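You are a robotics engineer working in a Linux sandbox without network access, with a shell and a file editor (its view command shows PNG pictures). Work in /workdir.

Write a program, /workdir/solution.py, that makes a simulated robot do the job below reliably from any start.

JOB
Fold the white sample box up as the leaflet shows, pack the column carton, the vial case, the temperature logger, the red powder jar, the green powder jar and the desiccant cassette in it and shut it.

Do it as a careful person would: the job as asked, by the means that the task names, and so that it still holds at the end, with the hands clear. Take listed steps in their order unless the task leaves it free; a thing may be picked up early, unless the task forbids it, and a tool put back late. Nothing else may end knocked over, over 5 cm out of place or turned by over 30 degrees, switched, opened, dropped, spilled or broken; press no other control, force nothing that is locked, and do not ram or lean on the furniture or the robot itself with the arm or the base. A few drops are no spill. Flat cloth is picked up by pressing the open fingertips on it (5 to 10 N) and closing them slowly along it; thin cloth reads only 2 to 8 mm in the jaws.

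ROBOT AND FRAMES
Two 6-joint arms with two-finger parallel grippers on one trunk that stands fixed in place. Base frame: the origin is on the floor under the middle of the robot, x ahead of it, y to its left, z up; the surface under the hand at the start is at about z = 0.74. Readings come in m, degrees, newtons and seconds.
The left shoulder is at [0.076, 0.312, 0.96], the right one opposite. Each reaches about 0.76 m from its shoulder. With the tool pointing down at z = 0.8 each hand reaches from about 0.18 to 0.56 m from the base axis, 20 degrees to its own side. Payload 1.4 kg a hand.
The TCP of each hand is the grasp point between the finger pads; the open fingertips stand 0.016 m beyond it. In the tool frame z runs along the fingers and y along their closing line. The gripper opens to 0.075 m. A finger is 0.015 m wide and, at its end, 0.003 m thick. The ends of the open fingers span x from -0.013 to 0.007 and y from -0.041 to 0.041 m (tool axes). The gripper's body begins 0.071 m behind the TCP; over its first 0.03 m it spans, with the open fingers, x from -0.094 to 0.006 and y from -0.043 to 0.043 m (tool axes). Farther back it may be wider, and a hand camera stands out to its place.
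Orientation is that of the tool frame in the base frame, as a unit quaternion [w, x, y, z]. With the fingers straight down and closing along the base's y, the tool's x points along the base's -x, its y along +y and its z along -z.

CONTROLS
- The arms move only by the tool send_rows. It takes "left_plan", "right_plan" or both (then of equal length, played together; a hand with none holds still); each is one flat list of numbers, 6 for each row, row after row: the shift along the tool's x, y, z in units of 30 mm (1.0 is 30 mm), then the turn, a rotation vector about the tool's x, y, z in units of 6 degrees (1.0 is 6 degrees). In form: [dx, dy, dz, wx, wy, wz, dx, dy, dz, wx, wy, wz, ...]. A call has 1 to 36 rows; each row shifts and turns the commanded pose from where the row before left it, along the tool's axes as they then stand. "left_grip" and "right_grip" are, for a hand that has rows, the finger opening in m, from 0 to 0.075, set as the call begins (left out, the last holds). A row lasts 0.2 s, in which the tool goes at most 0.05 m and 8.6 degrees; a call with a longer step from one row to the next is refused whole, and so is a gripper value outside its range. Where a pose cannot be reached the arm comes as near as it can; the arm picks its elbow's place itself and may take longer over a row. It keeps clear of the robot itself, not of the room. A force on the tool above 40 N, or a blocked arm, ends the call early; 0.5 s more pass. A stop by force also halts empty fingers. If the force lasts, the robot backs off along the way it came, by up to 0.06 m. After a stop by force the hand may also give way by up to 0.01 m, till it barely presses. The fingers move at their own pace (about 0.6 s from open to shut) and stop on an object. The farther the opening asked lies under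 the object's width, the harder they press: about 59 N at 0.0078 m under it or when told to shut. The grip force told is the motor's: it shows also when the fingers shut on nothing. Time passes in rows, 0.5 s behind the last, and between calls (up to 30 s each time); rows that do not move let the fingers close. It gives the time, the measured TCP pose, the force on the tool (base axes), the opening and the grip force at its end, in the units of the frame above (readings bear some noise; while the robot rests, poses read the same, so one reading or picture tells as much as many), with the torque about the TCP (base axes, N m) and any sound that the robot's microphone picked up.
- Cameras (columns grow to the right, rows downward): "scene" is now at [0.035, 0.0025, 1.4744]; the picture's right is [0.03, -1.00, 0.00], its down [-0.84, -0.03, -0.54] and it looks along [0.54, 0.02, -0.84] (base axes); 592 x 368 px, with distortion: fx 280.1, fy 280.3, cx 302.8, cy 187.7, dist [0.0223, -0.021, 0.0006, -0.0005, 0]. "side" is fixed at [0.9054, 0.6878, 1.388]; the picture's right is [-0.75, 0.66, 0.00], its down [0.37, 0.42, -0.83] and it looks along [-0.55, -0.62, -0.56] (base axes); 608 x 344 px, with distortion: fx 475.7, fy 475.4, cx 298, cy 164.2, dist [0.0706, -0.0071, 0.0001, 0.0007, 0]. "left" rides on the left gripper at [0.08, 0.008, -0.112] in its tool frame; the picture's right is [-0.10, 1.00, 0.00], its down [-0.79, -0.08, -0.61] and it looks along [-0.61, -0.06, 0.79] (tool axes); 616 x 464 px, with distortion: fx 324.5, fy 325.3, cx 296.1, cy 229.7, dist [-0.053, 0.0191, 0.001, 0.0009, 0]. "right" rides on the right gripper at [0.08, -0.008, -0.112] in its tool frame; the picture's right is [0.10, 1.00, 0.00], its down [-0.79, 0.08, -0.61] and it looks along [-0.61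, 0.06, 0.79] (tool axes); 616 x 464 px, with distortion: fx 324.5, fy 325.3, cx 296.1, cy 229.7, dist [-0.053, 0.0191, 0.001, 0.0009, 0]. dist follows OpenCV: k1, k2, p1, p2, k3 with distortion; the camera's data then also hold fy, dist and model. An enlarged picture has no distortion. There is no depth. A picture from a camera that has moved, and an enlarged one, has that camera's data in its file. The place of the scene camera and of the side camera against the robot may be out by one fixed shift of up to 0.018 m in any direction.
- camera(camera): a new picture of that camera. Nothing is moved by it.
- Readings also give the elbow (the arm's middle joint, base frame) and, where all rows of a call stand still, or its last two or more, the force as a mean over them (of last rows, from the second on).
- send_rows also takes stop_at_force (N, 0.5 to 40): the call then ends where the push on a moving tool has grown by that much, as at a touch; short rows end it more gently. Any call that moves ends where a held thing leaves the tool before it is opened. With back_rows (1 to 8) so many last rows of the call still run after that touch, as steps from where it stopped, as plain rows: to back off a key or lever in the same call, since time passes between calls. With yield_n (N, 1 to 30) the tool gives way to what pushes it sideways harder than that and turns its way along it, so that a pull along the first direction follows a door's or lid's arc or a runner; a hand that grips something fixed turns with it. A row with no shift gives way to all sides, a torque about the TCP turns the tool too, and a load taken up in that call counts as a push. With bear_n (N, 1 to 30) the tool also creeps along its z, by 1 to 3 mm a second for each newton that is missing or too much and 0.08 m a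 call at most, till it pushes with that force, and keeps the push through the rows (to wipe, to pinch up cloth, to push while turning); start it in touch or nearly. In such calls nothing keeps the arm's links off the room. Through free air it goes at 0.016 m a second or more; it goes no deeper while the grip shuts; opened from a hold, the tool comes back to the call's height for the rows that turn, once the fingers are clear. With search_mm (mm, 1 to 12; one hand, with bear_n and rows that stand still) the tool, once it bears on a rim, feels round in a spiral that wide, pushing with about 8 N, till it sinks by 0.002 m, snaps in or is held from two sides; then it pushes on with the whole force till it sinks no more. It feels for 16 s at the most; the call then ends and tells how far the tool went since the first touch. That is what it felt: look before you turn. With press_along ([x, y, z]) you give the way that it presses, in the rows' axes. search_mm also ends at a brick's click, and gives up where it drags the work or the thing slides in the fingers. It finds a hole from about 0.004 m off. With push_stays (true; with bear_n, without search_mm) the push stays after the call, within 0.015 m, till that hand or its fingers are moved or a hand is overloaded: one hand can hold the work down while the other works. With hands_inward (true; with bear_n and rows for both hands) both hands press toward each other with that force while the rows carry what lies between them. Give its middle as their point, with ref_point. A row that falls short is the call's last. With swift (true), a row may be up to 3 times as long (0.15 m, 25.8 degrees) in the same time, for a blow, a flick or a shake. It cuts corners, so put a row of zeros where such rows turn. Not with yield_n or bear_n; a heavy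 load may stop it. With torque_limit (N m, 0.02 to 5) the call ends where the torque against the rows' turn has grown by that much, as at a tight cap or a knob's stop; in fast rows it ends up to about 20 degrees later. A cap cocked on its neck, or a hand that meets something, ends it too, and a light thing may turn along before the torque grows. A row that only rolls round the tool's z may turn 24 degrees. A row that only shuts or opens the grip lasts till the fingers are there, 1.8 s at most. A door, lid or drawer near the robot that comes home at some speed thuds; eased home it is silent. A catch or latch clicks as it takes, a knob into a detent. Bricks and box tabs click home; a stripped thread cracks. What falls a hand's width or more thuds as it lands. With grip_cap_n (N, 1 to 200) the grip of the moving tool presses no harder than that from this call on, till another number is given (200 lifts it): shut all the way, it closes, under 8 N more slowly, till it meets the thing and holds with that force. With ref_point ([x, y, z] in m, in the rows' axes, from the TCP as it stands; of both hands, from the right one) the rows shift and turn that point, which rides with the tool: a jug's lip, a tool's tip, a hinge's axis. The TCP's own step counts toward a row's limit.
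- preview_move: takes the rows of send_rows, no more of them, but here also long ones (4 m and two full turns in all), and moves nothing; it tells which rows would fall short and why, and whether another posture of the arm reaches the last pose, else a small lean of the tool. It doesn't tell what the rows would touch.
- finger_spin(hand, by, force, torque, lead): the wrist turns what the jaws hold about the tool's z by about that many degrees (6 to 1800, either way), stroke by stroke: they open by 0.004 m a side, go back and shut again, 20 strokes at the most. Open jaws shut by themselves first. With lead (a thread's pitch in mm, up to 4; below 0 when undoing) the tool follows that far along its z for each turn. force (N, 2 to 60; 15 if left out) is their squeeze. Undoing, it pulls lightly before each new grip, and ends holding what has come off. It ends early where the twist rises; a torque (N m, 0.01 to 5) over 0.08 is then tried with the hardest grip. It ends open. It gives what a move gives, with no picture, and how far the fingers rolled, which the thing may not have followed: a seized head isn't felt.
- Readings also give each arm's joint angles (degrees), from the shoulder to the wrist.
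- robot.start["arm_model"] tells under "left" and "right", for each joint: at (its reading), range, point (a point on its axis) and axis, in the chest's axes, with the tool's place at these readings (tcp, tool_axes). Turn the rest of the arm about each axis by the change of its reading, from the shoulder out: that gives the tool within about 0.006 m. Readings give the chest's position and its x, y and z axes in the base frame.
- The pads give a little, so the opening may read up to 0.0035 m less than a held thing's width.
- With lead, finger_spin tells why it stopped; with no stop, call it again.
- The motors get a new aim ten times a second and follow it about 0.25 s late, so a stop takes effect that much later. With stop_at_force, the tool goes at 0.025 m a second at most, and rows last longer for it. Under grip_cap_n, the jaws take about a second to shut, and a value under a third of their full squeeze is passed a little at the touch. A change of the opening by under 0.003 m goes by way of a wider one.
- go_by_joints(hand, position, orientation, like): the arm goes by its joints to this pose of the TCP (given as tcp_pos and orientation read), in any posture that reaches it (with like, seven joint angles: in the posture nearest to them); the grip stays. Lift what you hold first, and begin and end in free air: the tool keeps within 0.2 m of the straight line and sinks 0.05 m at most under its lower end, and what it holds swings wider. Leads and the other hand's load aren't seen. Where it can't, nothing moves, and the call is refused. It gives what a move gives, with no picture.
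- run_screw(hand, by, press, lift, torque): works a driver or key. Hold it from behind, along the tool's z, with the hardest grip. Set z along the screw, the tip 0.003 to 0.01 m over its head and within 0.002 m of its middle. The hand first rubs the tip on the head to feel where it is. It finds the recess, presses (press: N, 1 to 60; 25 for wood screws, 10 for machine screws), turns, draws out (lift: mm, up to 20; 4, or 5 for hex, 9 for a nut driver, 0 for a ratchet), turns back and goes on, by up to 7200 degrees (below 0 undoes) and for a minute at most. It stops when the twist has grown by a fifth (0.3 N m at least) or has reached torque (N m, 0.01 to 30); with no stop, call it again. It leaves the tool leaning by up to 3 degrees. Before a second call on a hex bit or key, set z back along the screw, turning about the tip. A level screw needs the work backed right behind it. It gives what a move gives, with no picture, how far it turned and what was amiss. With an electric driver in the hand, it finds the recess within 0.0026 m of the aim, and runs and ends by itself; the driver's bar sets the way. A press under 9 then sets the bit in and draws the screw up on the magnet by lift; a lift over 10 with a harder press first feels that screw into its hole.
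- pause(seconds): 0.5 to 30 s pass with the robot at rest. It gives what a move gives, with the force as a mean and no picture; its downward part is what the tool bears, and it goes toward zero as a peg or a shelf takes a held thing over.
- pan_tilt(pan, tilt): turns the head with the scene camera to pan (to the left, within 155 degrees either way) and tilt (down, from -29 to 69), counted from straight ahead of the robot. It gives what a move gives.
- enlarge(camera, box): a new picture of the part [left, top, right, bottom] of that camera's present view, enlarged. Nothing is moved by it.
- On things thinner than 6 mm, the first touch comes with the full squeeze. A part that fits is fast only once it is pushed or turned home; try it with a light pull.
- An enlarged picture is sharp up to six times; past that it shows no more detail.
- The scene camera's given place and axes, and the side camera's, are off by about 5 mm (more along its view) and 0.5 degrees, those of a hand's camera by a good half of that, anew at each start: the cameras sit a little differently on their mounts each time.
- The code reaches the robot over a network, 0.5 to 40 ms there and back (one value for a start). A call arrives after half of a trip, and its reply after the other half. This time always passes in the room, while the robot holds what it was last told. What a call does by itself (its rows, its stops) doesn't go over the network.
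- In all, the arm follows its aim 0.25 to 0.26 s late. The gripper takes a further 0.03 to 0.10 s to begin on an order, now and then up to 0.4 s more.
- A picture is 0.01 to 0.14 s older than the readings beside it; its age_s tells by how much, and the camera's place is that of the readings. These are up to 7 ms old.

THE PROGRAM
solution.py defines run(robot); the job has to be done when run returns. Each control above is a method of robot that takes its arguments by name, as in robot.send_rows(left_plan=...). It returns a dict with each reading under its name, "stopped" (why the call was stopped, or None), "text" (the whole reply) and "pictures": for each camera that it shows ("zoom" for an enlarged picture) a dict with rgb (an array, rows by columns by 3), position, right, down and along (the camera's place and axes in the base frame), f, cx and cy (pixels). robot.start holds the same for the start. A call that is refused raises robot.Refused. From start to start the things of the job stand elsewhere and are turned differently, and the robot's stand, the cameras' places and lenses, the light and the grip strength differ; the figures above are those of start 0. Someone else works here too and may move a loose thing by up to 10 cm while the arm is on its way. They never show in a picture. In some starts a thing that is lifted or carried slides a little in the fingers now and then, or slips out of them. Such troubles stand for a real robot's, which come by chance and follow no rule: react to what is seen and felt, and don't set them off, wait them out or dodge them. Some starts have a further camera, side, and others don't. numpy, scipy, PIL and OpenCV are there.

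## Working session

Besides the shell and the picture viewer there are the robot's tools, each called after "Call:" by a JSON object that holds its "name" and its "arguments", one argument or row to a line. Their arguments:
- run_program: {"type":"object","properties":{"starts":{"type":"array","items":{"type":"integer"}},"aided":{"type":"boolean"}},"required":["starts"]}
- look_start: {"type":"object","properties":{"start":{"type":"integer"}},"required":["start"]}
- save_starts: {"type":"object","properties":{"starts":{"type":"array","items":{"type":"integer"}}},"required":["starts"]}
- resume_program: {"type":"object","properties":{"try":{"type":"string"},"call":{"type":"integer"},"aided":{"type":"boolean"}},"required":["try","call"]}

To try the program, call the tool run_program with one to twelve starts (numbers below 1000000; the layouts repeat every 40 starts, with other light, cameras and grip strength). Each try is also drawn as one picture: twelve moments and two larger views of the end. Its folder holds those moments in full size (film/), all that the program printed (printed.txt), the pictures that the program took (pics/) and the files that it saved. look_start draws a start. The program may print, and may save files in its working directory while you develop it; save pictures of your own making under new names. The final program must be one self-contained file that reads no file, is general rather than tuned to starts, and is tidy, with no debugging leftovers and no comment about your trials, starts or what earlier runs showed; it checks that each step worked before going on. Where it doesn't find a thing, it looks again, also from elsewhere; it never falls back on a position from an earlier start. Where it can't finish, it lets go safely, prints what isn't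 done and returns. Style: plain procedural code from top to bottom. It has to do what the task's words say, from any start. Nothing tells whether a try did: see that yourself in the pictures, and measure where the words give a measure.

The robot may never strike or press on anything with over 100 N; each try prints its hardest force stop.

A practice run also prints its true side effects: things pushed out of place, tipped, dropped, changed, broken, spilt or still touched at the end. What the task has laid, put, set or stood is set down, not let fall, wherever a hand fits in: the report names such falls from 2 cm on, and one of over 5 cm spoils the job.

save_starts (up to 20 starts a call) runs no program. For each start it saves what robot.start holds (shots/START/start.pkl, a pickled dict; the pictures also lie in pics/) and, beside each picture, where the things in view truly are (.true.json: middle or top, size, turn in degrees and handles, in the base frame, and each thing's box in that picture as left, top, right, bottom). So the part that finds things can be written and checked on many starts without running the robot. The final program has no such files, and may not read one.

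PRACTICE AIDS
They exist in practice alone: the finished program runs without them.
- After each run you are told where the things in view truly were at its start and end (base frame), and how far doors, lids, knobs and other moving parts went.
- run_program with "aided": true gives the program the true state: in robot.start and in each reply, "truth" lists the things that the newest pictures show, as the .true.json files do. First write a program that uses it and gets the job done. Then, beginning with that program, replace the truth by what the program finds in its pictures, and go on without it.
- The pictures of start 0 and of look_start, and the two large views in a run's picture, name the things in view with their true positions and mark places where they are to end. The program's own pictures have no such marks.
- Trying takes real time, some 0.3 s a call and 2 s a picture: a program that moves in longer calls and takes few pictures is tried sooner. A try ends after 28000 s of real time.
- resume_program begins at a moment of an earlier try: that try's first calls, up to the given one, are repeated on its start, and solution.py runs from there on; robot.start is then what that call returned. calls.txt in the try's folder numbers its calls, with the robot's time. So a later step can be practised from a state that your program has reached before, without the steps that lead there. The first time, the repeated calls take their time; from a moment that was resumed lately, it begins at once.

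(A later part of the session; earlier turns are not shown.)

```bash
    return send({'right': rows}, {'right': options.pop('grip', None)}, **options)


def straddle(crease, pin):
    """Set the open jaws down astride the flap."""
    high, first = 15 + crease['width'] * sin(min(crease['angle'], 90)), pin
    if crease['name'] == 'front wall':
        high, first = high + 48, pin - 5 - max(48 * cos(crease['angle'] + flap_angle('inner wall')), 0)
    way = [bite_pose(crease, first, 75, -2, high), bite_pose(crease, first, 75, -2, max(high - 30, 12)), bite_pose(crease, pin, 75, -2, 7)]
    return (swing('right', bite_pose(crease, first, 75, -2, max(high, 75)), grip=75, grip_cap_n=200)
            and glide('right', way, step=15, swivel=7, rest=0) and bear(crease, [(pin, 75, -2)], 6, 0, 0, step=3))


def widest_pin(crease):
    """How far behind the crease the pin may stand with the other finger still beyond the flap's edge."""
    return 69 - crease['width'] * cos(crease['angle']) - 1.3 * sin(crease['angle'])


def roll_up(crease, rolls, press):
    """Roll about the pin with the flap's edge held in the jaws."""
    def span(pin, roll):
        rise = crease['width'] * sin(crease['angle']) + pin * sin(roll)
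        return pin * cos(roll) + np.sqrt(max(crease['width'] ** 2 - rise ** 2, 0))

    for start, end in zip(rolls[:-1], rolls[1:]):
        pin, width, _ = bite_now(crease)
        steps = [(pin, max(width + span(pin, roll) - span(pin, start), 3), roll) for roll in np.linspace(start, end, 4)[1:]]
        if not bear(crease, steps, press, rest=1):
            return False
        trace(crease, 'roll')
    return True


def jaw_opening(crease, pin, roll, angle):
    """The opening at which the free finger holds the flap at an angle."""
    if angle < 90 + roll:
        width = min(crease['width'], 49.5)
        return (pin + width * cos(angle) + 1.5 * sin(angle)) * cos(roll) + (width * sin(angle) - 1.3) * sin(roll)
    slope = -sin(angle) / cos(angle)
    return (0.4 + slope * pin) / (sin(roll) + slope * cos(roll))


def let_go(crease):
    pin, width, roll = bite_now(crease)
    if width < 66 and not state['lost']['right']:
        bear(crease, [(pin, 75, roll)], 10, 0, step=9, grip=75, grip_cap_n=200)
    if crease['name'] == 'front wall' and state['angles']['inner wall'] > 40:
        way = (pin + 2, 75, roll, 4), (max(pin, 25), 75, roll * 0.8, 25), (25, 75, roll * 0.3, 85), (25, 75, 0, 115)
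    else:
        way = (pin, 75, roll, 3), (pin, 75, roll * 0.6, 25), (min(pin, 25), 75, 0, 80)
    glide('right', [bite_pose(crease, *step) for step in way], step=14, swivel=7, grip=75, grip_cap_n=200, rest=0)
    regain('right')


def lift_flap(crease):
    """Raise a flap that lies flat."""
    pin = 68 - crease['width'] * cos(crease['angle'])
    if straddle(crease, pin) and bear(crease, [(pin, 68, -2)], 6, 0, 0, grip=0, grip_cap_n=5, rest=3):
        pin, width, _ = bite_now(crease)
        if width > crease['width'] - 6 and bear(crease, [(pin, width, -2.5)], 24, share=0.5) and set_grip('right', 0, rows=2, grip_cap_n=16):
            trace(crease, 'firm')
            roll_up(crease, (-2, 16, 34), 24)


def tip_flap(crease, target):
    """Turn a partly raised flap over to an angle."""
    pin = widest_pin(crease)
    stop = jaw_opening(crease, pin - 3, 25, target - 18)
    if not (straddle(crease, pin) and bear(crease, [(pin, 75, -2)], 22, share=0.8)
            and bear(crease, [(pin, 67, -2)], 22, share=0.8, grip=stop, grip_cap_n=12, rest=2) and roll_up(crease, (-2, 15, 30), 22)):
        return
    for _ in range(4):
        pin, width, _ = bite_now(crease)
        last = jaw_opening(crease, pin - 1, 30, target)
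        goal = min(max(width - 18, last), 72)
        cap = 13 if width > jaw_opening(crease, pin, 30, 62) else 30
        if not bear(crease, [(pin, goal, 30)], 22 if cap < 20 else 18, 0.25, rest=1, grip=goal, grip_cap_n=cap):
            return
        trace(crease, 'draw')
        if opening('right') < last + 2.5:
            set_grip('right', None, rows=16)
            return
        if opening('right') > width - 3:
            return


def overbend_flap(crease, target):
    """Bend a standing flap far over and keep it there a while, so that it springs back to upright."""
    def step(angle, most):
        pin, radius = bite_now(crease)[0], 0.68 * crease['width']
        roll = min(atan2(radius * sin(angle), pin + radius * cos(angle)), most)
        return pin, min(jaw_opening(crease, pin, roll, angle), 73), roll

    pin = min(widest_pin(crease) + 1, crease['width'] + 15)
    if not (straddle(crease, pin) and bear(crease, [(pin, 75, -2), (pin, 75, 10)], 18, 0.15, swivel=5)):
        return
    press, share = (25, -0.5) if crease['name'] in ('near wall', 'far wall') else (18, 0)
    stages = [(77, 26, 18, 0.22, 1, 0), (112, 27, 18, 0.2, 1, 0), (target - 20, 28, 18, 0.15, 0.5, 0), (target - 8, 25, press, 0.08, 0, 1)]
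    stages = [stage for stage in stages if crease['angle'] + 7 < stage[0] < target and (stage[0] in (77, 112) or stage[0] > 120)]
    for angle, roll, press, inward, share, rest in stages + [(target, 20 if target > 135 else 28, press, 0.08, share, 26)]:
        goal = step(angle, roll)
        if not bear(crease, [goal], press, inward, share, rest=rest, grip=goal[1], grip_cap_n=40):
            return
        trace(crease, 'flat %d o%.0f r%.0f' % (angle, goal[1], goal[2]))


def crease_flap(name, rest, good, fair):
    """Work a flap until it stands by itself at about `rest` degrees; `good` is enough, and `fair` will do after some tries."""
    target, bends = rest / SPRING_BACK, 0
    for _ in range(10):
        if flap_angle(name) >= (good if bends < 3 else fair):
            return
        make_room(lambda: bite_room(best_crease(name)))
        crease = best_crease(name)
        trace(crease, '-- ' + name)
        if crease['angle'] < 13:
            lift_flap(crease)
        elif crease['angle'] < 45:
            tip_flap(crease, min(target, 124))
        else:
            overbend_flap(crease, min(target + 4 * bends, 172))
            bends += 1
        let_go(crease)
        look(name)
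    if flap_angle(name) < fair:
        raise Trouble('the %s would not stay up' % name)
EOF
cat > src/j_ears.py <<'EOF'


# ---------------------------------------------------------------- the ears

EARS = ('near', 'front'), ('near', 'back'), ('far', 'back'), ('far', 'front')


def ear_name(ear):
    return '%s %s ear' % ear


def ear_pose(ear, way, angle, height=26, lead=0):
    """The tool astride an ear that is turned by `angle`. `way` tells whether the fingers' straight edge faces the ear's end or its crease;
    `lead` turns the tool further than the ear."""
    name, wall = ear_name(ear), ear[0] + ' wall'
    p, R = panel_pose(name, angles={name: angle, wall: 85})
    out, up = PANELS[name][2], X * SIDES[ear[0]]
    axes = panel_pose(name, angles={name: angle + lead, wall: 85})[1] @ np.array([way * out, np.cross(-up, way * out), -up]).T
    return p + R @ (up * (101.5 + height) + out * (83.1 + 41 + way * 9) + Z * CARD / 2) - axes @ TIP, axes


def ear_room(ear, way, lead):
    start = state['angles'][ear_name(ear)]
    return room('right', [ear_pose(ear, way, start, 85, lead), ear_pose(ear, way, 150), ear_pose(ear, way, 70), ear_pose(ear, way, start, 26, lead)], 10)


def best_ear_grip(ear):
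    return first_fit([(way, lead) for lead in (0, 12, 24) for way in (-1, 1)], lambda grip: ear_room(ear, *grip), 8)


def turn_ear(ear):
    """Clamp an ear and turn it far round its crease, bearing down through it so that the box stays put."""
    start = state['angles'][ear_name(ear)]
    foot = on_box(SIDES[ear[0]] * 101.5, 15 if ear[1] == 'front' else -15, 0)
    way, lead = best_ear_grip(ear)

    def turn_to(angles, press, **options):
        poses = [ear_pose(ear, way, angle) for angle in angles]
        return glide('right', poses, [wrench(R, -Z * press, R.T @ (foot - p)) for p, R in poses], step=10, swivel=7.5, **options)

    if (swing('right', ear_pose(ear, way, start, 85, lead), grip=40, grip_cap_n=200)
            and glide('right', [ear_pose(ear, way, start, 26, lead)], step=15, rest=0) and set_grip('right', 0, rows=4, grip_cap_n=55)
            and turn_to([start + lead], 7) and turn_to(np.linspace(start + lead, 148, 10)[1:], 7, rest=25)):
        turn_to((130, 110, 90), 5, rest=0)
    p, R = where('right')
    glide('right', [(p, R), (p, R), (p - R[:, 2] * 65, R)], step=12, grip=25, grip_cap_n=200, rest=0)
    regain('right')


def fold_ears():
    for _ in range(3):
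        for ear in EARS:
            todo = [other for other in EARS if state['angles'][ear_name(other)] < 78]
            if ear in todo:
                if ear_room(ear, *best_ear_grip(ear)) < 5:
                    make_room(lambda: least(ear_room(other, *best_ear_grip(other)) for other in todo), 5)
                    make_room(lambda: ear_room(ear, *best_ear_grip(ear)), 5)
                turn_ear(ear)
                look(ear_name(ear))
    if min(state['angles'][ear_name(ear)] for ear in EARS) < 68:
        raise Trouble('the ears would not stay in')
EOF
cat > src/k_front.py <<'EOF'


# ---------------------------------------------------------------- the front wall and its inner wall
# The right hand holds the front wall upright, the left one tucks the inner wall down round the ears and clamps it,
# and the right one presses the wall top until the tabs click into their slots.

def stand_front(crease, goal):
    """Raise the front wall to an angle and hold it there."""
    pin = min(widest_pin(crease), 33)
    if not straddle(crease, pin):
        return False
    if crease['angle'] < 40:
        steps = ((30, goal),)
        ready = (bear(crease, [(pin, 75, -2)], 22, share=0.8)
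                 and bear(crease, [(pin, 67, -2)], 22, share=0.8, grip=jaw_opening(crease, pin - 3, 20, 62), grip_cap_n=11, rest=2)
                 and roll_up(crease, (-2, 20), 22))
    else:
        steps = [(roll, angle) for roll, angle in ((12, 58), (24, 73)) if angle > crease['angle'] + 4] + [(34, goal)]
        ready = bear(crease, [(pin, 75, -2)], 17, 0.15, share=0.9)
    for roll, angle in steps:
        pin = bite_now(crease)[0]
        width = min(jaw_opening(crease, pin - 2, roll, angle), 72)
        ready = ready and bear(crease, [(pin, width, roll)], 18, 0.22, rest=2, grip=width, grip_cap_n=40)
        rlog(crease, 'F%d' % angle)
    return ready


def hem_pose(y, z, roll, width, lean=11):
    """The left tool with its inner fingertip at (y, z), near the front wall's near end."""
    R = box_axes() @ turn(-X * roll) @ turn(-Y * lean) @ DOWN
    return on_box(-81, y, z) - R @ vec(6, -width / 2, 16), R


def hem_top_pose(z):
    R = box_axes() @ turn(X * 6) @ turn(Y * 8) @ turn(-Z * 65) @ DOWN
    return on_box(84, 83, z) - R @ vec(-3, 0, 16), R


def hem_room():
    crease = crease_at('front wall', 1, 14)
    plunge = hem_pose(72, 30, 22, 46)
    bent = loaded('left', plunge, wrench(plunge[1], box_axes() @ vec(0, 7, -5)))
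    press = hem_top_pose(53)
    margins = (lambda: on_table(on_box(-70, 80, 0)), lambda: 485 - norm((press[0] - ARM_BASE['right'])[:2]),
               lambda: room('left', [hem_pose(74, 14, 2, 22, 3), hem_pose(74, 90, 2, 22, 3), plunge, bent, hem_pose(57, 62, 28, 46)], 46, park_pose('right')),
               lambda: room('right', [press, raised(press, 50), bite_pose(crease, 27, 52, 34), bite_pose(crease, 5, 75, -2, 115)], 52, park_pose('left')) - 5)
    return least(margin() for margin in margins)


def tuck_inner_wall():
    """Press the inner wall down along an arc and pinch it to the front wall."""
    if not arrive('left', hem_pose(63, 98, 28, 46), hem_pose(63, 80, 28, 46), step=15, within=2, grip=46):
        return False
    for angle, push in ((-8, 2), (8, 5), (25, 7), (42, 8), (58, 8)):
        y, z = 89 - 32 * cos(angle), 57 - 32 * sin(angle)
        pose = hem_pose(y, z, 28 if angle < 50 else 22, 46)
        load = wrench(pose[1], box_axes() @ vec(0, sin(max(angle, 0)), -cos(angle)) * push, vec(6, -23, 16))
        if not glide('left', [pose], [load], rest=2) or where('left')[0][2] > pose[0][2] + 15:
            hemlog(y, z)
            return False
        hemlog(y, z)
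    return (glide('left', [hem_pose(73, 27, 16, 28)], box_axes() @ vec(0, 6, -5), grip=28, grip_cap_n=55, rest=3)
            and glide('left', [hem_pose(75, 26, 12, 16)], box_axes() @ vec(0, 2, -6), grip=0, rest=3))


def leave_hem():
    """Draw the right hand out from beside the left one."""
    p, R = where('right')
    way = [(p + box_axes() @ vec(*by), R) for by in ((0, 0, 0), (7, 1, 14), (22, -6, 44), (40, -30, 74), (45, -100, 105))]
    return glide('right', way, step=12, rest=0, grip=opening('right') + 4, grip_cap_n=200)


def clamp_hem():
    """Take the hem deep between the left fingers."""
    for y, z, roll, width, push in ((78, 34, 4, 12, (0, 0, -5)), (74, 32, 2, 22, (0, 1, -2)), (74, 14, 2, 22, (0, 1, -7)), (79, 14, 0, 10, (0, 0, -5))):
        if not glide('left', [hem_pose(y, z, roll, width, 3)], box_axes() @ vec(*push), grip=width * (width > 20), grip_cap_n=200, rest=3):
            return False
        hemlog(y, z)
    return True


def press_hem():
    """Press the wall top down while the left fingers let the inner wall slip into its slots."""
    p, R = where('left')
    top = hem_top_pose(53)
    top = top[0] + box_axes() @ Y * ((p + R @ TIP - on_box(0, 82, 0)) @ box_axes() @ Y), top[1]
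    aside = top[0] + box_axes() @ vec(0, -90, 50), top[1]
    clicks = state['clicks']
    if (swing('right', aside, grip=0, grip_cap_n=20) and arrive('right', raised(top, 40), raised(top, 12), step=20, within=1.5)
            and glide('left', [(p, R)], grip=0, grip_cap_n=6, rest=3) and glide('right', [top], -Z * 10) and glide('right', [top], -Z * 29, rest=30)):
        hemlog(0, 29)
        for width in (15, 26, 0, 26):
            if not set_grip('left', width, rows=9, grip_cap_n=30) or state['clicks'] > clicks + 1:
                break
            hemlog(width, 0)
        set_grip('left', 30, rows=15, grip_cap_n=200)
    lift_off('right', 50)
    withdraw('right')


def hem_locked():
    angles = state['angles']
    return angles['front wall'] > 82 and angles['wall top'] > 74 and flap_angle('inner wall') > 168


def roll_in_front():
    for _ in range(9):
        if hem_locked():
            return
        if state['angles']['front wall'] < 13:
            crease_flap('inner wall', 72, 66, 60)
            crease_flap('front wall', 25, 18, 15)
        make_room(hem_room)
        crease = crease_at('front wall', 1, 14 if state['angles']['front wall'] > 38 else 20)
        if crease['angle'] <= 38:
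            if stand_front(crease, 80):
                set_grip('right', None, rows=22)
            let_go(crease)
        else:
            checkpoint('front')
            swing('left', hem_pose(150, 115, 28, 44), grip=44, grip_cap_n=200)
            if stand_front(crease, 85) and tuck_inner_wall():
                hemlog(0, 1)
                if leave_hem() and clamp_hem():
                    press_hem()
                lift_off('left', 90, grip=30, grip_cap_n=200)
            else:
                p, R = where('left')
                glide('left', [(p, R), hem_pose(60, 62, 28, 46), hem_pose(63, 105, 28, 46), hem_pose(160, 125, 28, 46)], step=12, grip=46, rest=0)
                let_go(crease)
        look('front wall', 'wall top', 'inner wall')
    if not hem_locked():
        raise Trouble('the inner wall would not lock')
EOF
cat > src/l_pack.py <<'EOF'


# ---------------------------------------------------------------- packing

PAD = vec(-3, 0, 8)


def grasp_pose(foot, heading, lean, roll, back, width):
    """The tool at a thing that stands on `foot`. `heading` is the way that the fingers' sloping edge faces, `back` the offset from the middle."""
    R = turn(Z * heading) @ turn(X * roll) @ turn(-Y * lean) @ DOWN
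    low = 2 + 10 * sin(lean) + 8 * cos(lean) + abs(sin(roll)) * (width / 2 + 3)
    return foot - turn(Z * heading) @ X * back + Z * low - R @ PAD, R


def put_pose(name, lean, roll, back):
    (_, width, _), place, _ = GOODS[name]
    return grasp_pose(on_box(*place, CARD), state['place'][2] - 90, lean, roll, back, width)


def packing_room():
    return least(room('left', [raised(put_pose(name, 24, 5, 0), up) for up in (0, 75)], 60, park_pose('right')) for name in GOODS)


def choose_grasp(name, found):
    """A grasp (heading, lean, roll, offset, roll when put down) that leaves the arm room at the thing and at its place in the box."""
    (length, width, _), foot = found['size'], found['foot']
    radial = atan2(*(foot - ARM_BASE['left'])[1::-1])
    headings = [found['heading'] + 180 * k for k in range(-2, 3)] if length > width else [-90, -60, -120, -30, 0, 30]
    headings = [heading for heading in headings if abs(heading - radial) < 112]
    grasps = [(heading, lean, roll * np.sign(radial - heading), back * (length - width), roll * np.sign(radial - heading) / 2 + more)
              for roll, back in ((0, 0), (0, 0.2), (6, 0.2), (12, 0.2), (18, 0.2), (24, 0.2)) for lean in (18, 26, 8)
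              for heading in headings for more in (0, 6)]

    def margin(grasp):
        heading, lean, roll, back, then = grasp
        poses = grasp_pose(foot, heading, lean, roll, back, width + 20), put_pose(name, lean, then, back)
        return room('left', [raised(pose, up) for pose in poses for up in (0, 75)], width + 25)

    return first_fit(grasps, margin, 8)


def holding(found):
    return abs(opening('left') - found['size'][1] - 1) < 7


def pick_up(name, found):
    """Take a thing in the left hand. Gives the grasp, or None if the thing isn't held."""
    for _ in range(3):
        heading, lean, roll, back, _ = grasp = choose_grasp(name, found)
        width = found['size'][1]
        above = raised(grasp_pose(found['foot'], heading, lean, roll, back, width + 20), 70)
        if not swing('left', above, grip=width + 24, grip_cap_n=200, rest=2):
            return None
        before, found = found, find_thing(name, hand_view('left'))
        if found is None:
            return None
        turned = (found['heading'] - before['heading'] + 90) % 180 - 90 if found['size'][0] > found['size'][1] else 0
        if norm(found['foot'] - before['foot']) < 12 and abs(turned) < 12:
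            break
    else:
        return None
    pose = grasp_pose(found['foot'], heading + turned, lean, roll, back, width + 20)
    log('  grasp', name, np.round(grasp), room('left', [pose]).round())
    if arrive('left', raised(pose, 28), pose, step=15, within=1.5, tries=2) and set_grip('left', 0, rows=5, grip_cap_n=25) and holding(found):
        if glide('left', [raised(pose, 28)], step=10, rest=0) and holding(found):
            return grasp
    lift_off('left', 60, grip=width + 24, grip_cap_n=200)
    return None


def carry_in(name, found, grasp):
    """Carry the held thing low to the box and set it down in its place."""
    _, lean, _, back, roll = grasp
    put = put_pose(name, lean, roll, back)
    start = aim('left')
    if (move('left', raised(start, 42), step=25) and swing('left', raised(put, 68)) and holding(found)
            and arrive('left', raised(put, 28), step=15, within=2, tries=1) and holding(found)):
        arrive('left', raised(put, -0.5), step=7, within=3, tries=1)
        log('  down', (where('left')[0] - put[0]), wrist_force('left'))
        set_grip('left', found['size'][1] + 9, rows=2, grip_cap_n=200)
    elif holding(found):
        set_down()
    lift_off('left', max(TABLE + 95 - where('left')[0][2], 10))


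def set_down():
    """Lower whatever the left hand holds until it rests, and open the fingers."""
    regain('left')
    move('left', raised(aim('left'), TABLE + 20 - aim('left')[0][2]), step=8, stop_at_force=6)
    set_grip('left', opening('left') + 12, grip_cap_n=200)


def packed(name, found, slack):
    """Whether a thing lies flat in the box, within `slack` mm of its place and clear of where the wings and the flap come down."""
    corners = (thing_corners(found) - on_box(0, 0, 0)) @ box_axes()
    off = norm((found['foot'] - on_box(*GOODS[name][1], 0))[:2])
    return found['size'] == GOODS[name][0] and off < slack and np.abs(corners[:, 0]).max() < 92 and -88 < corners[:, 1].min() < corners[:, 1].max() < 70


def pack():
    tries = dict.fromkeys(GOODS, 0)
    while True:
        look()
        for name in GOODS:
            found = search_thing(name)
            if not packed(name, found, 11 + 8 * tries[name]):
                break
        else:
            return
        tries[name] += 1
        if tries[name] > 5:
            raise Trouble('the %s could not be packed' % name)
        grasp = pick_up(name, found)
        if grasp is not None:
            carry_in(name, found, grasp)
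EOF
cat > src/m_lid.py <<'EOF'


# ---------------------------------------------------------------- the back wall and the lid

def flap_pose(back, lid, height):
    """The right tool astride the lid's flap, with the back wall and the lid at the given angles."""
    p, R = panel_pose('lid flap', angles={**state['angles'], 'back wall': back, 'lid': lid})
    axes = R @ turn(X * 90) @ turn(-Y * 12) @ DOWN
    return p + R @ (PANELS['lid flap'][1] - Y * height) - axes @ TIP, axes


def sweep_pose(back, lid, reach=24):
    """The closed right jaws behind the lid's top end, `reach` mm past it."""
    p, R = panel_pose('lid', angles={'back wall': back, 'lid': lid})
    roll = np.interp(back + lid, (45, 100, 150), (45, 20, 10))
    axes = box_axes() @ turn(X * roll) @ turn(-Y * np.interp(back + lid, (30, 80, 130, 165), (10, 25, 25, 10))) @ DOWN
    down = box_axes() @ turn(X * min(roll - 13, 90 - back - lid)) @ -Z
    return p + R @ vec(0, -297.4, 0) + down * reach - axes @ vec(0, 3, 16), axes


def lid_top_pose(lid, along):
    """The closed right fingertips on the lid, `along` mm from its hinge."""
    p, R = panel_pose('lid', angles={'back wall': 90, 'lid': lid})
    axes = box_axes() @ turn(X * 25) @ turn(-Y * 10) @ DOWN
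    return p + R @ vec(0, -135.1 - along, -1) - axes @ TIP, axes


def left_tips_pose(x, y, z, roll):
    """The closed left fingertips at a point of the box, with the hand leaning toward the tray."""
    R = box_axes() @ turn(-X * roll) @ DOWN
    return on_box(x, y, z) - R @ TIP, R


def tuck_pose(lid, flap, along):
    """The closed left fingertips on the flap's outer face."""
    p, R = panel_pose('lid flap', angles={'back wall': 90, 'lid': lid, 'lid flap': flap})
    return left_tips_pose(*box_axes().T @ (p + R @ vec(0, -297.4 - along, -1) - on_box(0, 0, 0)), 52)


def lid_room():
    right = [sweep_pose(*step) for step in ((14, 0), (55, 12), (90, 15), (90, 30))] + [lid_top_pose(45, 130), lid_top_pose(90, 110)]
    if state['angles']['back wall'] < 25:
        right += [flap_pose(0, 0, 90), flap_pose(0, 0, 16), flap_pose(40, 14, 16)]
    left = left_tips_pose(-20, -10, 3, 35), left_tips_pose(0, 91, 42, 58), left_tips_pose(0, 160, 110, 58), tuck_pose(71, 102, 31)
    margins = (packing_room, lambda: room('right', right, 10, park_pose('left')) + 4, lambda: room('left', left, 10, park_pose('right')),
               lambda: on_table(on_box(-50, -10, 0)))
    return least(margin() for margin in margins)


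def sweep(steps, push=1.6, **options):
    pushes = [box_axes() @ vec(0, sin(back + lid), cos(back + lid)) * push for back, lid in steps]
    return glide('right', [sweep_pose(*step) for step in steps], pushes, step=10, swivel=5, **options)


def get_behind_lid(back, lid):
    p, R = sweep_pose(back, lid)
    behind = box_axes() @ -Y * 28
    return (swing('right', (p + behind - R[:, 2] * 30 + Z * 50, R), grip=0, grip_cap_n=20)
            and glide('right', [(p + behind, R), (p, R)], step=15, swivel=7, rest=0))


def leave_lid():
    """Draw the right hand back from behind the lid."""
    p, R = where('right')
    glide('right', [(p + box_axes() @ vec(0, -45, 15), R)], step=25, rest=0)
    regain('right')


def raise_lid():
    """The left fingertips hold the bottom down while the right hand lifts the lid by its flap and then pushes it up from behind."""
    for _ in range(3):
        make_room(lid_room)
        on = left_tips_pose(-20, -10, CARD, 35)
        back, lid = state['angles']['back wall'], state['angles']['lid']
        ready = (swing('left', raised(on, 90), grip=0, grip_cap_n=20)
                 and glide('left', [raised(on, 8), on, on], [np.zeros(3), np.zeros(3), -Z * 14], step=12))
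        if ready and back + lid < 11:
            ready = (swing('right', flap_pose(back, lid, 90), grip=40, grip_cap_n=200) and arrive('right', flap_pose(back, lid, 16), step=20, within=2)
                     and set_grip('right', 0, rows=4, grip_cap_n=25) and opening('right') > 1)
            steps = (8, 8), (22, 14), (45, 14)
            ready = (ready and glide('right', [flap_pose(*step, 16) for step in steps],
                                     [box_axes() @ vec(0, sin(step[0]), cos(step[0])) * 1.5 for step in steps], step=10, rest=12)
                     and glide('right', [flap_pose(24, 3, 16)], step=12, rest=0))
            p, R = where('right')
            glide('right', [(p, R), (p, R), (p - R[:, 2] * 45, R), (p - R[:, 2] * 45 + Z * 30, R)], step=12, grip=45, grip_cap_n=200, rest=0)
            back, lid = 14, 0
        if ready and get_behind_lid(back, lid):
            if sweep([step for step in ((22, 6), (35, 12), (55, 14), (75, 14), (90, 17)) if step[0] > back], rest=20):
                sweep([(75, 14), (50, 6), (40, 0)], 0, rest=0)
            leave_lid()
        lift_off('left', 95)
        look('back wall', 'lid')
        if state['angles']['back wall'] > 28:
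            return
    raise Trouble('the lid would not stay up')


def lower_lid():
    """Bring the lid down to just above the front wall, with the left fingertips keeping the box from sliding."""
    back, lid = state['angles']['back wall'], state['angles']['lid']
    if not (swing('left', left_tips_pose(0, 130, 100, 58), grip=0, grip_cap_n=20)
            and arrive('left', left_tips_pose(0, 110, 42, 58), left_tips_pose(0, 91, 42, 58), step=15, within=2) and get_behind_lid(back, lid)):
        return False
    steps = [step for step in ((60, 14), (78, 14), (90, 16), (90, 30)) if sum(step) > back + lid + 4]
    if steps and not sweep(steps, rest=0):
        return False
    for lid, along in ((45, 130), (58, 118), (70, 110)):
        if lid == 70 and not glide('left', [left_tips_pose(0, 135, 50, 58), left_tips_pose(0, 135, 100, 58)], step=15, rest=0):
            return False
        pose = lid_top_pose(lid, along)
        if not glide('right', [pose], box_axes() @ vec(0, cos(lid), -sin(lid)) * 1.2, step=8, rest=2) or where('right')[0][2] > pose[0][2] + 9:
            return False
        say(lid)
    return True


def tuck_flap():
    """Push the flap in behind the front wall while the lid comes down."""
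    start = min(state['angles']['lid flap'], 80)
    if not arrive('left', tuck_pose(71, start - 25, 34), step=15, within=2):
        return False
    for flap, push in ((start - 5, 1), (88, 3 + (77 - start) / 8), (103, 5 + (77 - start) / 8)):
        if not glide('left', [tuck_pose(71, flap, 31)], box_axes() @ vec(0, cos(70 + flap), -sin(70 + flap)) * push, rest=2):
            return False
        say('tuck')
    goal = lid_top_pose(80, 110)
    done = glide_both({'right': [goal], 'left': [tuck_pose(76, 103, 30)]}, {'right': -Z * 3, 'left': box_axes() @ -Y * push})
    say('down')
    return done and where('right')[0][2] < goal[0][2] + 4


def lid_shut():
    angles = state['angles']
    return angles['back wall'] > 84 and angles['back wall'] + angles['lid'] > 176 and angles['lid flap'] > 70


def shut_lid():
    for _ in range(4):
        make_room(lid_room, 0)
        tucked = state['angles']['back wall'] + state['angles']['lid'] > 166 and state['angles']['lid flap'] > 70
        if tucked:
            tucked = swing('right', raised(lid_top_pose(80, 110), 50), grip=0, grip_cap_n=20)
        else:
            tucked = lower_lid() and tuck_flap()
            p, R = where('left')
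            glide('left', [(p + box_axes() @ vec(0, 30, 15), R), (p + box_axes() @ vec(0, 110, 70), R)], step=20, rest=0)
        if tucked and glide('right', [lid_top_pose(91, 110)], -Z * 6, rest=2) and glide('right', [lid_top_pose(91, 110)], -Z * 11, rest=30):
            lift_off('right', 70)
        else:
            glide('right', [lid_top_pose(45, 130), sweep_pose(90, 16), sweep_pose(60, 14), sweep_pose(40, 8)], step=15, swivel=7, rest=0)
            leave_lid()
        look('back wall', 'lid', 'lid flap')
        if lid_shut():
            return
    raise Trouble('the lid would not stay shut')
EOF
cat > src/n_run.py <<'EOF'


# ---------------------------------------------------------------- the job

def measure_blank(guess):
    """Find the flat blank in an enlarged picture of the scene camera."""
    view = scene_view(blank_corners(guess))
    place, share = match_blank(view, guess, (36, 36), guess[2] + np.arange(-8, 9, 2), 3)
    return view, place, share


def get_bearings():
    """Find the blank, use its outline to learn the errors of the arms and the cameras, and map the table round it."""
    park(*HANDS)
    for _ in range(3):
        _, before, _ = measure_blank(find_blank())
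        views = survey(before)
        view, after, share = measure_blank(before)
        if share > 0.3 and norm((after - before) * vec(1, 1, 2)) < 7:
            place, sightings = calibrate(views, before)
            log('calibrated', place, true_place(), len(views), [sum(s[0]['hand'] == hand for s in sightings) for hand in HANDS])
            if all(sum(found[0]['hand'] == hand for found in sightings) >= 2 for hand in HANDS):
                break
    else:
        raise Trouble('the flat box could not be measured')
    seen, _, _ = sight_blank(view, after)
    state['scene_error'] = difference(view['given'], compose(box_pose(place), seen))
    state.update(place=place, angles=dict.fromkeys(PANELS, 0.0))
    map_table(scene_view())
    log('scene', state['scene_error'], 'edge', state['table edge'])


def fold_sides():
    for side in SIDES:
        crease_flap(side + ' wall', 89, 83.5, 79)


def crease_lid():
    for side in SIDES:
        crease_flap(side + ' wing', 93, 89.5, 87)
    crease_flap('lid flap', 71, 62, 55)


def let_go_safely():
    if 8 < opening('left') < 60 and state['reply']['left_grip_force'] > 5:
        set_down()
    for hand in HANDS:
        if where(hand)[0][2] < TABLE + 110:
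            lift_off(hand, 80, grip=min(opening(hand) + 25, 75), grip_cap_n=200)
    park(*HANDS)


STEPS = (('finding the box', get_bearings), ('the side walls', fold_sides), ('the ears', fold_ears), ('the front wall', roll_in_front),
         ("the lid's wings and flap", crease_lid), ('the back wall', raise_lid), ('packing', pack), ('shutting the lid', shut_lid))


def run(robot):
    begin(robot)
    for index, (_, step) in enumerate(STEPS):
        try:
            step()
        except (Trouble, robot.Refused) as trouble:
            let_go_safely()
            print('Stopped: %s. Not done: %s.' % (trouble, ', '.join(name for name, _ in STEPS[index:])))
            return
    print('The box is folded, packed and shut.')
EOF
cat > src/g_things.py <<'EOF'


# ---------------------------------------------------------------- the things to pack
# For each: its length, width and height, its place on the box's bottom (where it lies along y), and its hue in degrees.

GOODS = {'column carton': ((115, 28, 20), (67, -8), 217), 'vial case': ((66, 42, 20), (15, -41), 26),
         'temperature logger': ((58, 24, 17), (20, 31), 52), 'red powder jar': ((36, 36, 21), (-44, -52), 0),
         'green powder jar': ((36, 36, 21), (-60, -7), 135), 'desiccant cassette': ((50, 34, 18), (-22, 34), 272)}


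def thing_corners(found):
    """Points round a thing's coloured part; of a jar, that is its cap."""
    length, width, height = found['size']
    if length == width:
        corners = [(width / 2 * cos(a), width / 2 * sin(a), z) for a in range(0, 360, 20) for z in (height - 10, height)]
    else:
        corners = [(x * length / 2, y * width / 2, z) for x in (-1, 1) for y in (-1, 1) for z in (0, height)]
    return found['foot'] + np.array(corners) @ turn(Z * found['heading']).T
EOF
python3 - <<'EOF'
s=open('/workdir/dev.py').read()
s=s[:s.index("def find_item")]
a=s.index("def look():"); b=s.index("_DEV['trace'] = True")
s=s[:a]+'''def record(kind, view, **more):
    n = _DEV['calls']; _os.makedirs('looks', exist_ok=True)
    _pk.dump(dict(kind=kind, view={k: v for k, v in view.items() if k != 'gray'}, before=dict(place=state['place'], angles=dict(state['angles'])), truth=_DEV['truth'],
                  known=dict(true_angles()), hands={h: where(h) for h in HANDS}, **more), open('looks/%04d.pkl' % n, 'wb'))
def true_look(*names):
    park(*HANDS)
    low = np.vstack([panel_corners(n) for n in PANELS]); pts = np.vstack([low + d for d in ((30, 30, 0), (-30, -30, 0), (30, -30, 50), (-30, 30, 50))])
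    if set(names) & {'back wall', 'lid'}: pts = np.vstack([pts] + [on_box(x, y, z) for x in (-130, 130) for y, z in ((-250, 230), (0, 230))])
    record('box', scene_view(pts), names=names)
    old = dict(state.get('angles', {})); sync(); log('   look #%d t%.0f' % (_DEV['calls'], state['reply']['t']), ' '.join('%s=%.0f' % (k, v) for k, v in true_angles().items() if abs(v - old.get(_LONG[k], 0)) > 1.5), state['place'].round())
def true_thing(name):
    for t in _DEV['truth']:
        if t['name'] == name: return dict(foot=vec(t['centre'][0], t['centre'][1], t['foot_top_z'][0]) * 1000, heading=t['yaw'], size=GOODS[name][0])
def true_find(name, view):
    record('thing', view, name=name); return true_thing(name)
def true_search(name):
    if _DEV.get('searched') != state['reply']['t']:
        _DEV['searched'] = state['reply']['t']
        record('things', scene_view(np.array([on_box(x, y, 0) for x in (-150, 220) for y in (-100, 520)])))
    return true_thing(name)
def say(tag): log('  ', tag, fresh('B L LF'), (true_place() - state['place']).round() if true_place() is not None else '', 'R', tip('right')[1:].round(), 'L', tip('left')[1:].round())
'''+s[b:]
s=s.replace("_DEV['trace'] = True","_DEV['trace'] = False")
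s=s.replace("    if not _DEV['trace'] and tag[0] != '-': return\n","    if not _DEV['trace']:\n        if tag[:4] in ('roll', 'draw', 'flat'): log('     %s d%.0f o%.0f r%.0f' % (tag[:8], *bite_now(crease)), ' '.join('%s=%.0f' % (k, v) for k, v in true_angles().items() if abs(v - state['angles'][_LONG[k]]) > 3))\n        return\n")
s=s.replace("state['robot'] = robot; state['reply'] = robot.start","state['robot'] = robot; state['reply'] = robot.start; state.setdefault('clicks', 0)")
s=s.replace("def checkpoint(name):\n","def checkpoint(name):\n    name += '%d' % _DEV['calls']\n")
s+='''def staged(robot, ck=None, first=0, last=99):
    robot = _Proxy(robot); t0 = _tm.time()
    if ck: restore(robot, *ck)
    else:
        begin(robot)
        if 'side' in robot.start['pictures']: pic = robot.start['pictures']['side']; state['side'] = make_view(pic, given_pose(pic))
    for index, (name, step) in list(enumerate(STEPS))[first:last]:
        try: step()
        except Trouble as e:
            log('TROUBLE', e, tinfo()); checkpoint('trouble'); let_go_safely(); return
        if not ck or True: state['reply'] = robot.pause(seconds=0.5)
        checkpoint('s%d_' % (index + 1)); log('   real %.0f cpu %.0f' % (_tm.time() - t0, _tm.process_time()))
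    print('DONE')
'''
open('/workdir/dev.py','w').write(s)
EOF
cat > e40.py <<'EOF'
look, find_thing, search_thing = true_look, true_find, true_search
def run(robot): staged(robot)
EOF
./mk.sh e40.py; python3 -m pyflakes solution.py 2>/dev/null | head; cat > t.py <<'EOF'
exec(open('off.py').read())
import json,time
def log(*a): print(*a)
def shift_box(goal): state['place']=goal+0.
for st,edge in ((17,262),(4,308),(2,195),(15,304),(12,195),(11,195)):
    begin_off(st)
    for h in HANDS:
        p,R=park_pose(h); q=Rotation.from_matrix(R).as_quat(); state['reply'][h+'_tcp_pos']=p/1000; state['reply'][h+'_orientation']=np.roll(q,1); state['command'][h]=p,R
    T={t['name']:t for ff in glob.glob(f'shots/{st}/pics/*.true.json') for t in (lambda d:d if isinstance(d,list) else d.get('things',d))(json.load(open(ff)))}
    b=T['white sample box']; pl=state['place']=vec(b['centre'][0]*1e3,b['centre'][1]*1e3,b['yaw']%360-180); A=state['angles']={n:0 for n in PANELS}
    P=map_points(); ty=T['vial case']['centre'][1]*1e3-42
    other=(P[...,1]>ty-112)|((P[...,0]>edge+(345 if edge<200 else 395))&(P[...,1]>pl[1]-200))
    state['free']=cv2.distanceTransform(1-other.astype(np.uint8),cv2.DIST_L2,3)*4; state['table edge']=edge
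    print('START',st,pl); t=time.time()
    for n in ('near wall','far wall'): print(n,end=' '); make_room(lambda: bite_room(best_crease(n))); A[n]=85
    print('ears',end=' '); make_room(lambda: least(ear_room(o,*best_ear_grip(o)) for o in EARS),5)
    for e in EARS: A[ear_name(e)]=85
    for n,a in (('inner wall',72),('front wall',25)): print(n,end=' '); make_room(lambda: bite_room(best_crease(n))); A[n]=a
    print('hem',end=' '); make_room(hem_room); A.update({'front wall':90,'wall top':86,'inner wall':94})
    for n,a in (('near wing',92),('far wing',92),('lid flap',72)): print(n,end=' '); make_room(lambda: bite_room(best_crease(n))); A[n]=a
    print('lid',end=' '); make_room(lid_room); print('time',round(time.time()-t))
EOF
python3 t.py
```

```text
START 17 [ 433. -177.   -5.]
near wall   make room 5 [ 416. -184.  -32.] 14
far wall ears   make room -13 [ 368. -212.   -8.] 11
inner wall front wall hem near wing   make room -59 [ 320. -212.   24.] 12
far wing lid flap lid   make room -17 [ 332. -128.    8.] 22
time 92
START 4 [ 511. -155.    8.]
near wall   make room -16 [ 464. -184.  -32.] 5
  make room 8 [ 440. -212.  -32.] 7
far wall   make room -5 [ 404. -240.  -24.] 16
ears   make room 3 [ 380. -240.   -8.] 13
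inner wall front wall hem   make room -7 [ 380. -212.   -8.] 11
near wing   make room -93 [ 356. -184.   24.] 5
  make room 7 [ 356. -184.   24.] 7
far wing   make room 4 [ 368. -128.    8.] 16
lid flap lid time 110
START 2 [ 322. -243.  -16.]
near wall   make room -11 [ 380. -324.    0.] 11
far wall ears inner wall front wall hem   make room -63 [ 356. -212.  -16.] 16
near wing   make room -29 [ 320. -240.    8.] 16
far wing lid flap lid   make room -29 [ 320. -156.    8.] 17
time 63
START 15 [ 470. -282.   17.]
near wall   make room 3 [ 452. -380.   32.] 8
  make room 10 [ 452. -380.   32.] 10
far wall   make room 5 [ 404. -380.   32.] 17
ears   make room -2 [ 380. -296.   24.] 12
inner wall   make room -6 [ 380. -296.   16.] 19
front wall hem   make room -41 [ 368. -212.   -8.] 10
near wing   make room -101 [ 356. -184.   24.] 5
  make room 7 [ 356. -184.   24.] 7
far wing   make room 4 [ 368. -184.    0.] 17
lid flap lid   make room -20 [ 368. -128.    0.] 5
  make room 10 [ 368. -128.    0.] 6
time 127
START 12 [387. -58. -33.]
near wall far wall ears   make room -15 [ 368. -212.    0.] 12
inner wall front wall hem   make room -10 [ 356. -212.  -16.] 17
near wing   make room -29 [ 320. -240.    8.] 16
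far wing lid flap lid   make room -29 [ 320. -156.    8.] 17
time 68
START 11 [ 356. -125.   11.]
near wall   make room -1 [ 368. -296.   16.] 15
far wall ears inner wall front wall hem   make room -36 [ 356. -212.  -16.] 15
near wing   make room -29 [ 320. -240.    8.] 16
far wing lid flap lid   make room -29 [ 320. -156.    8.] 17
time 60
```

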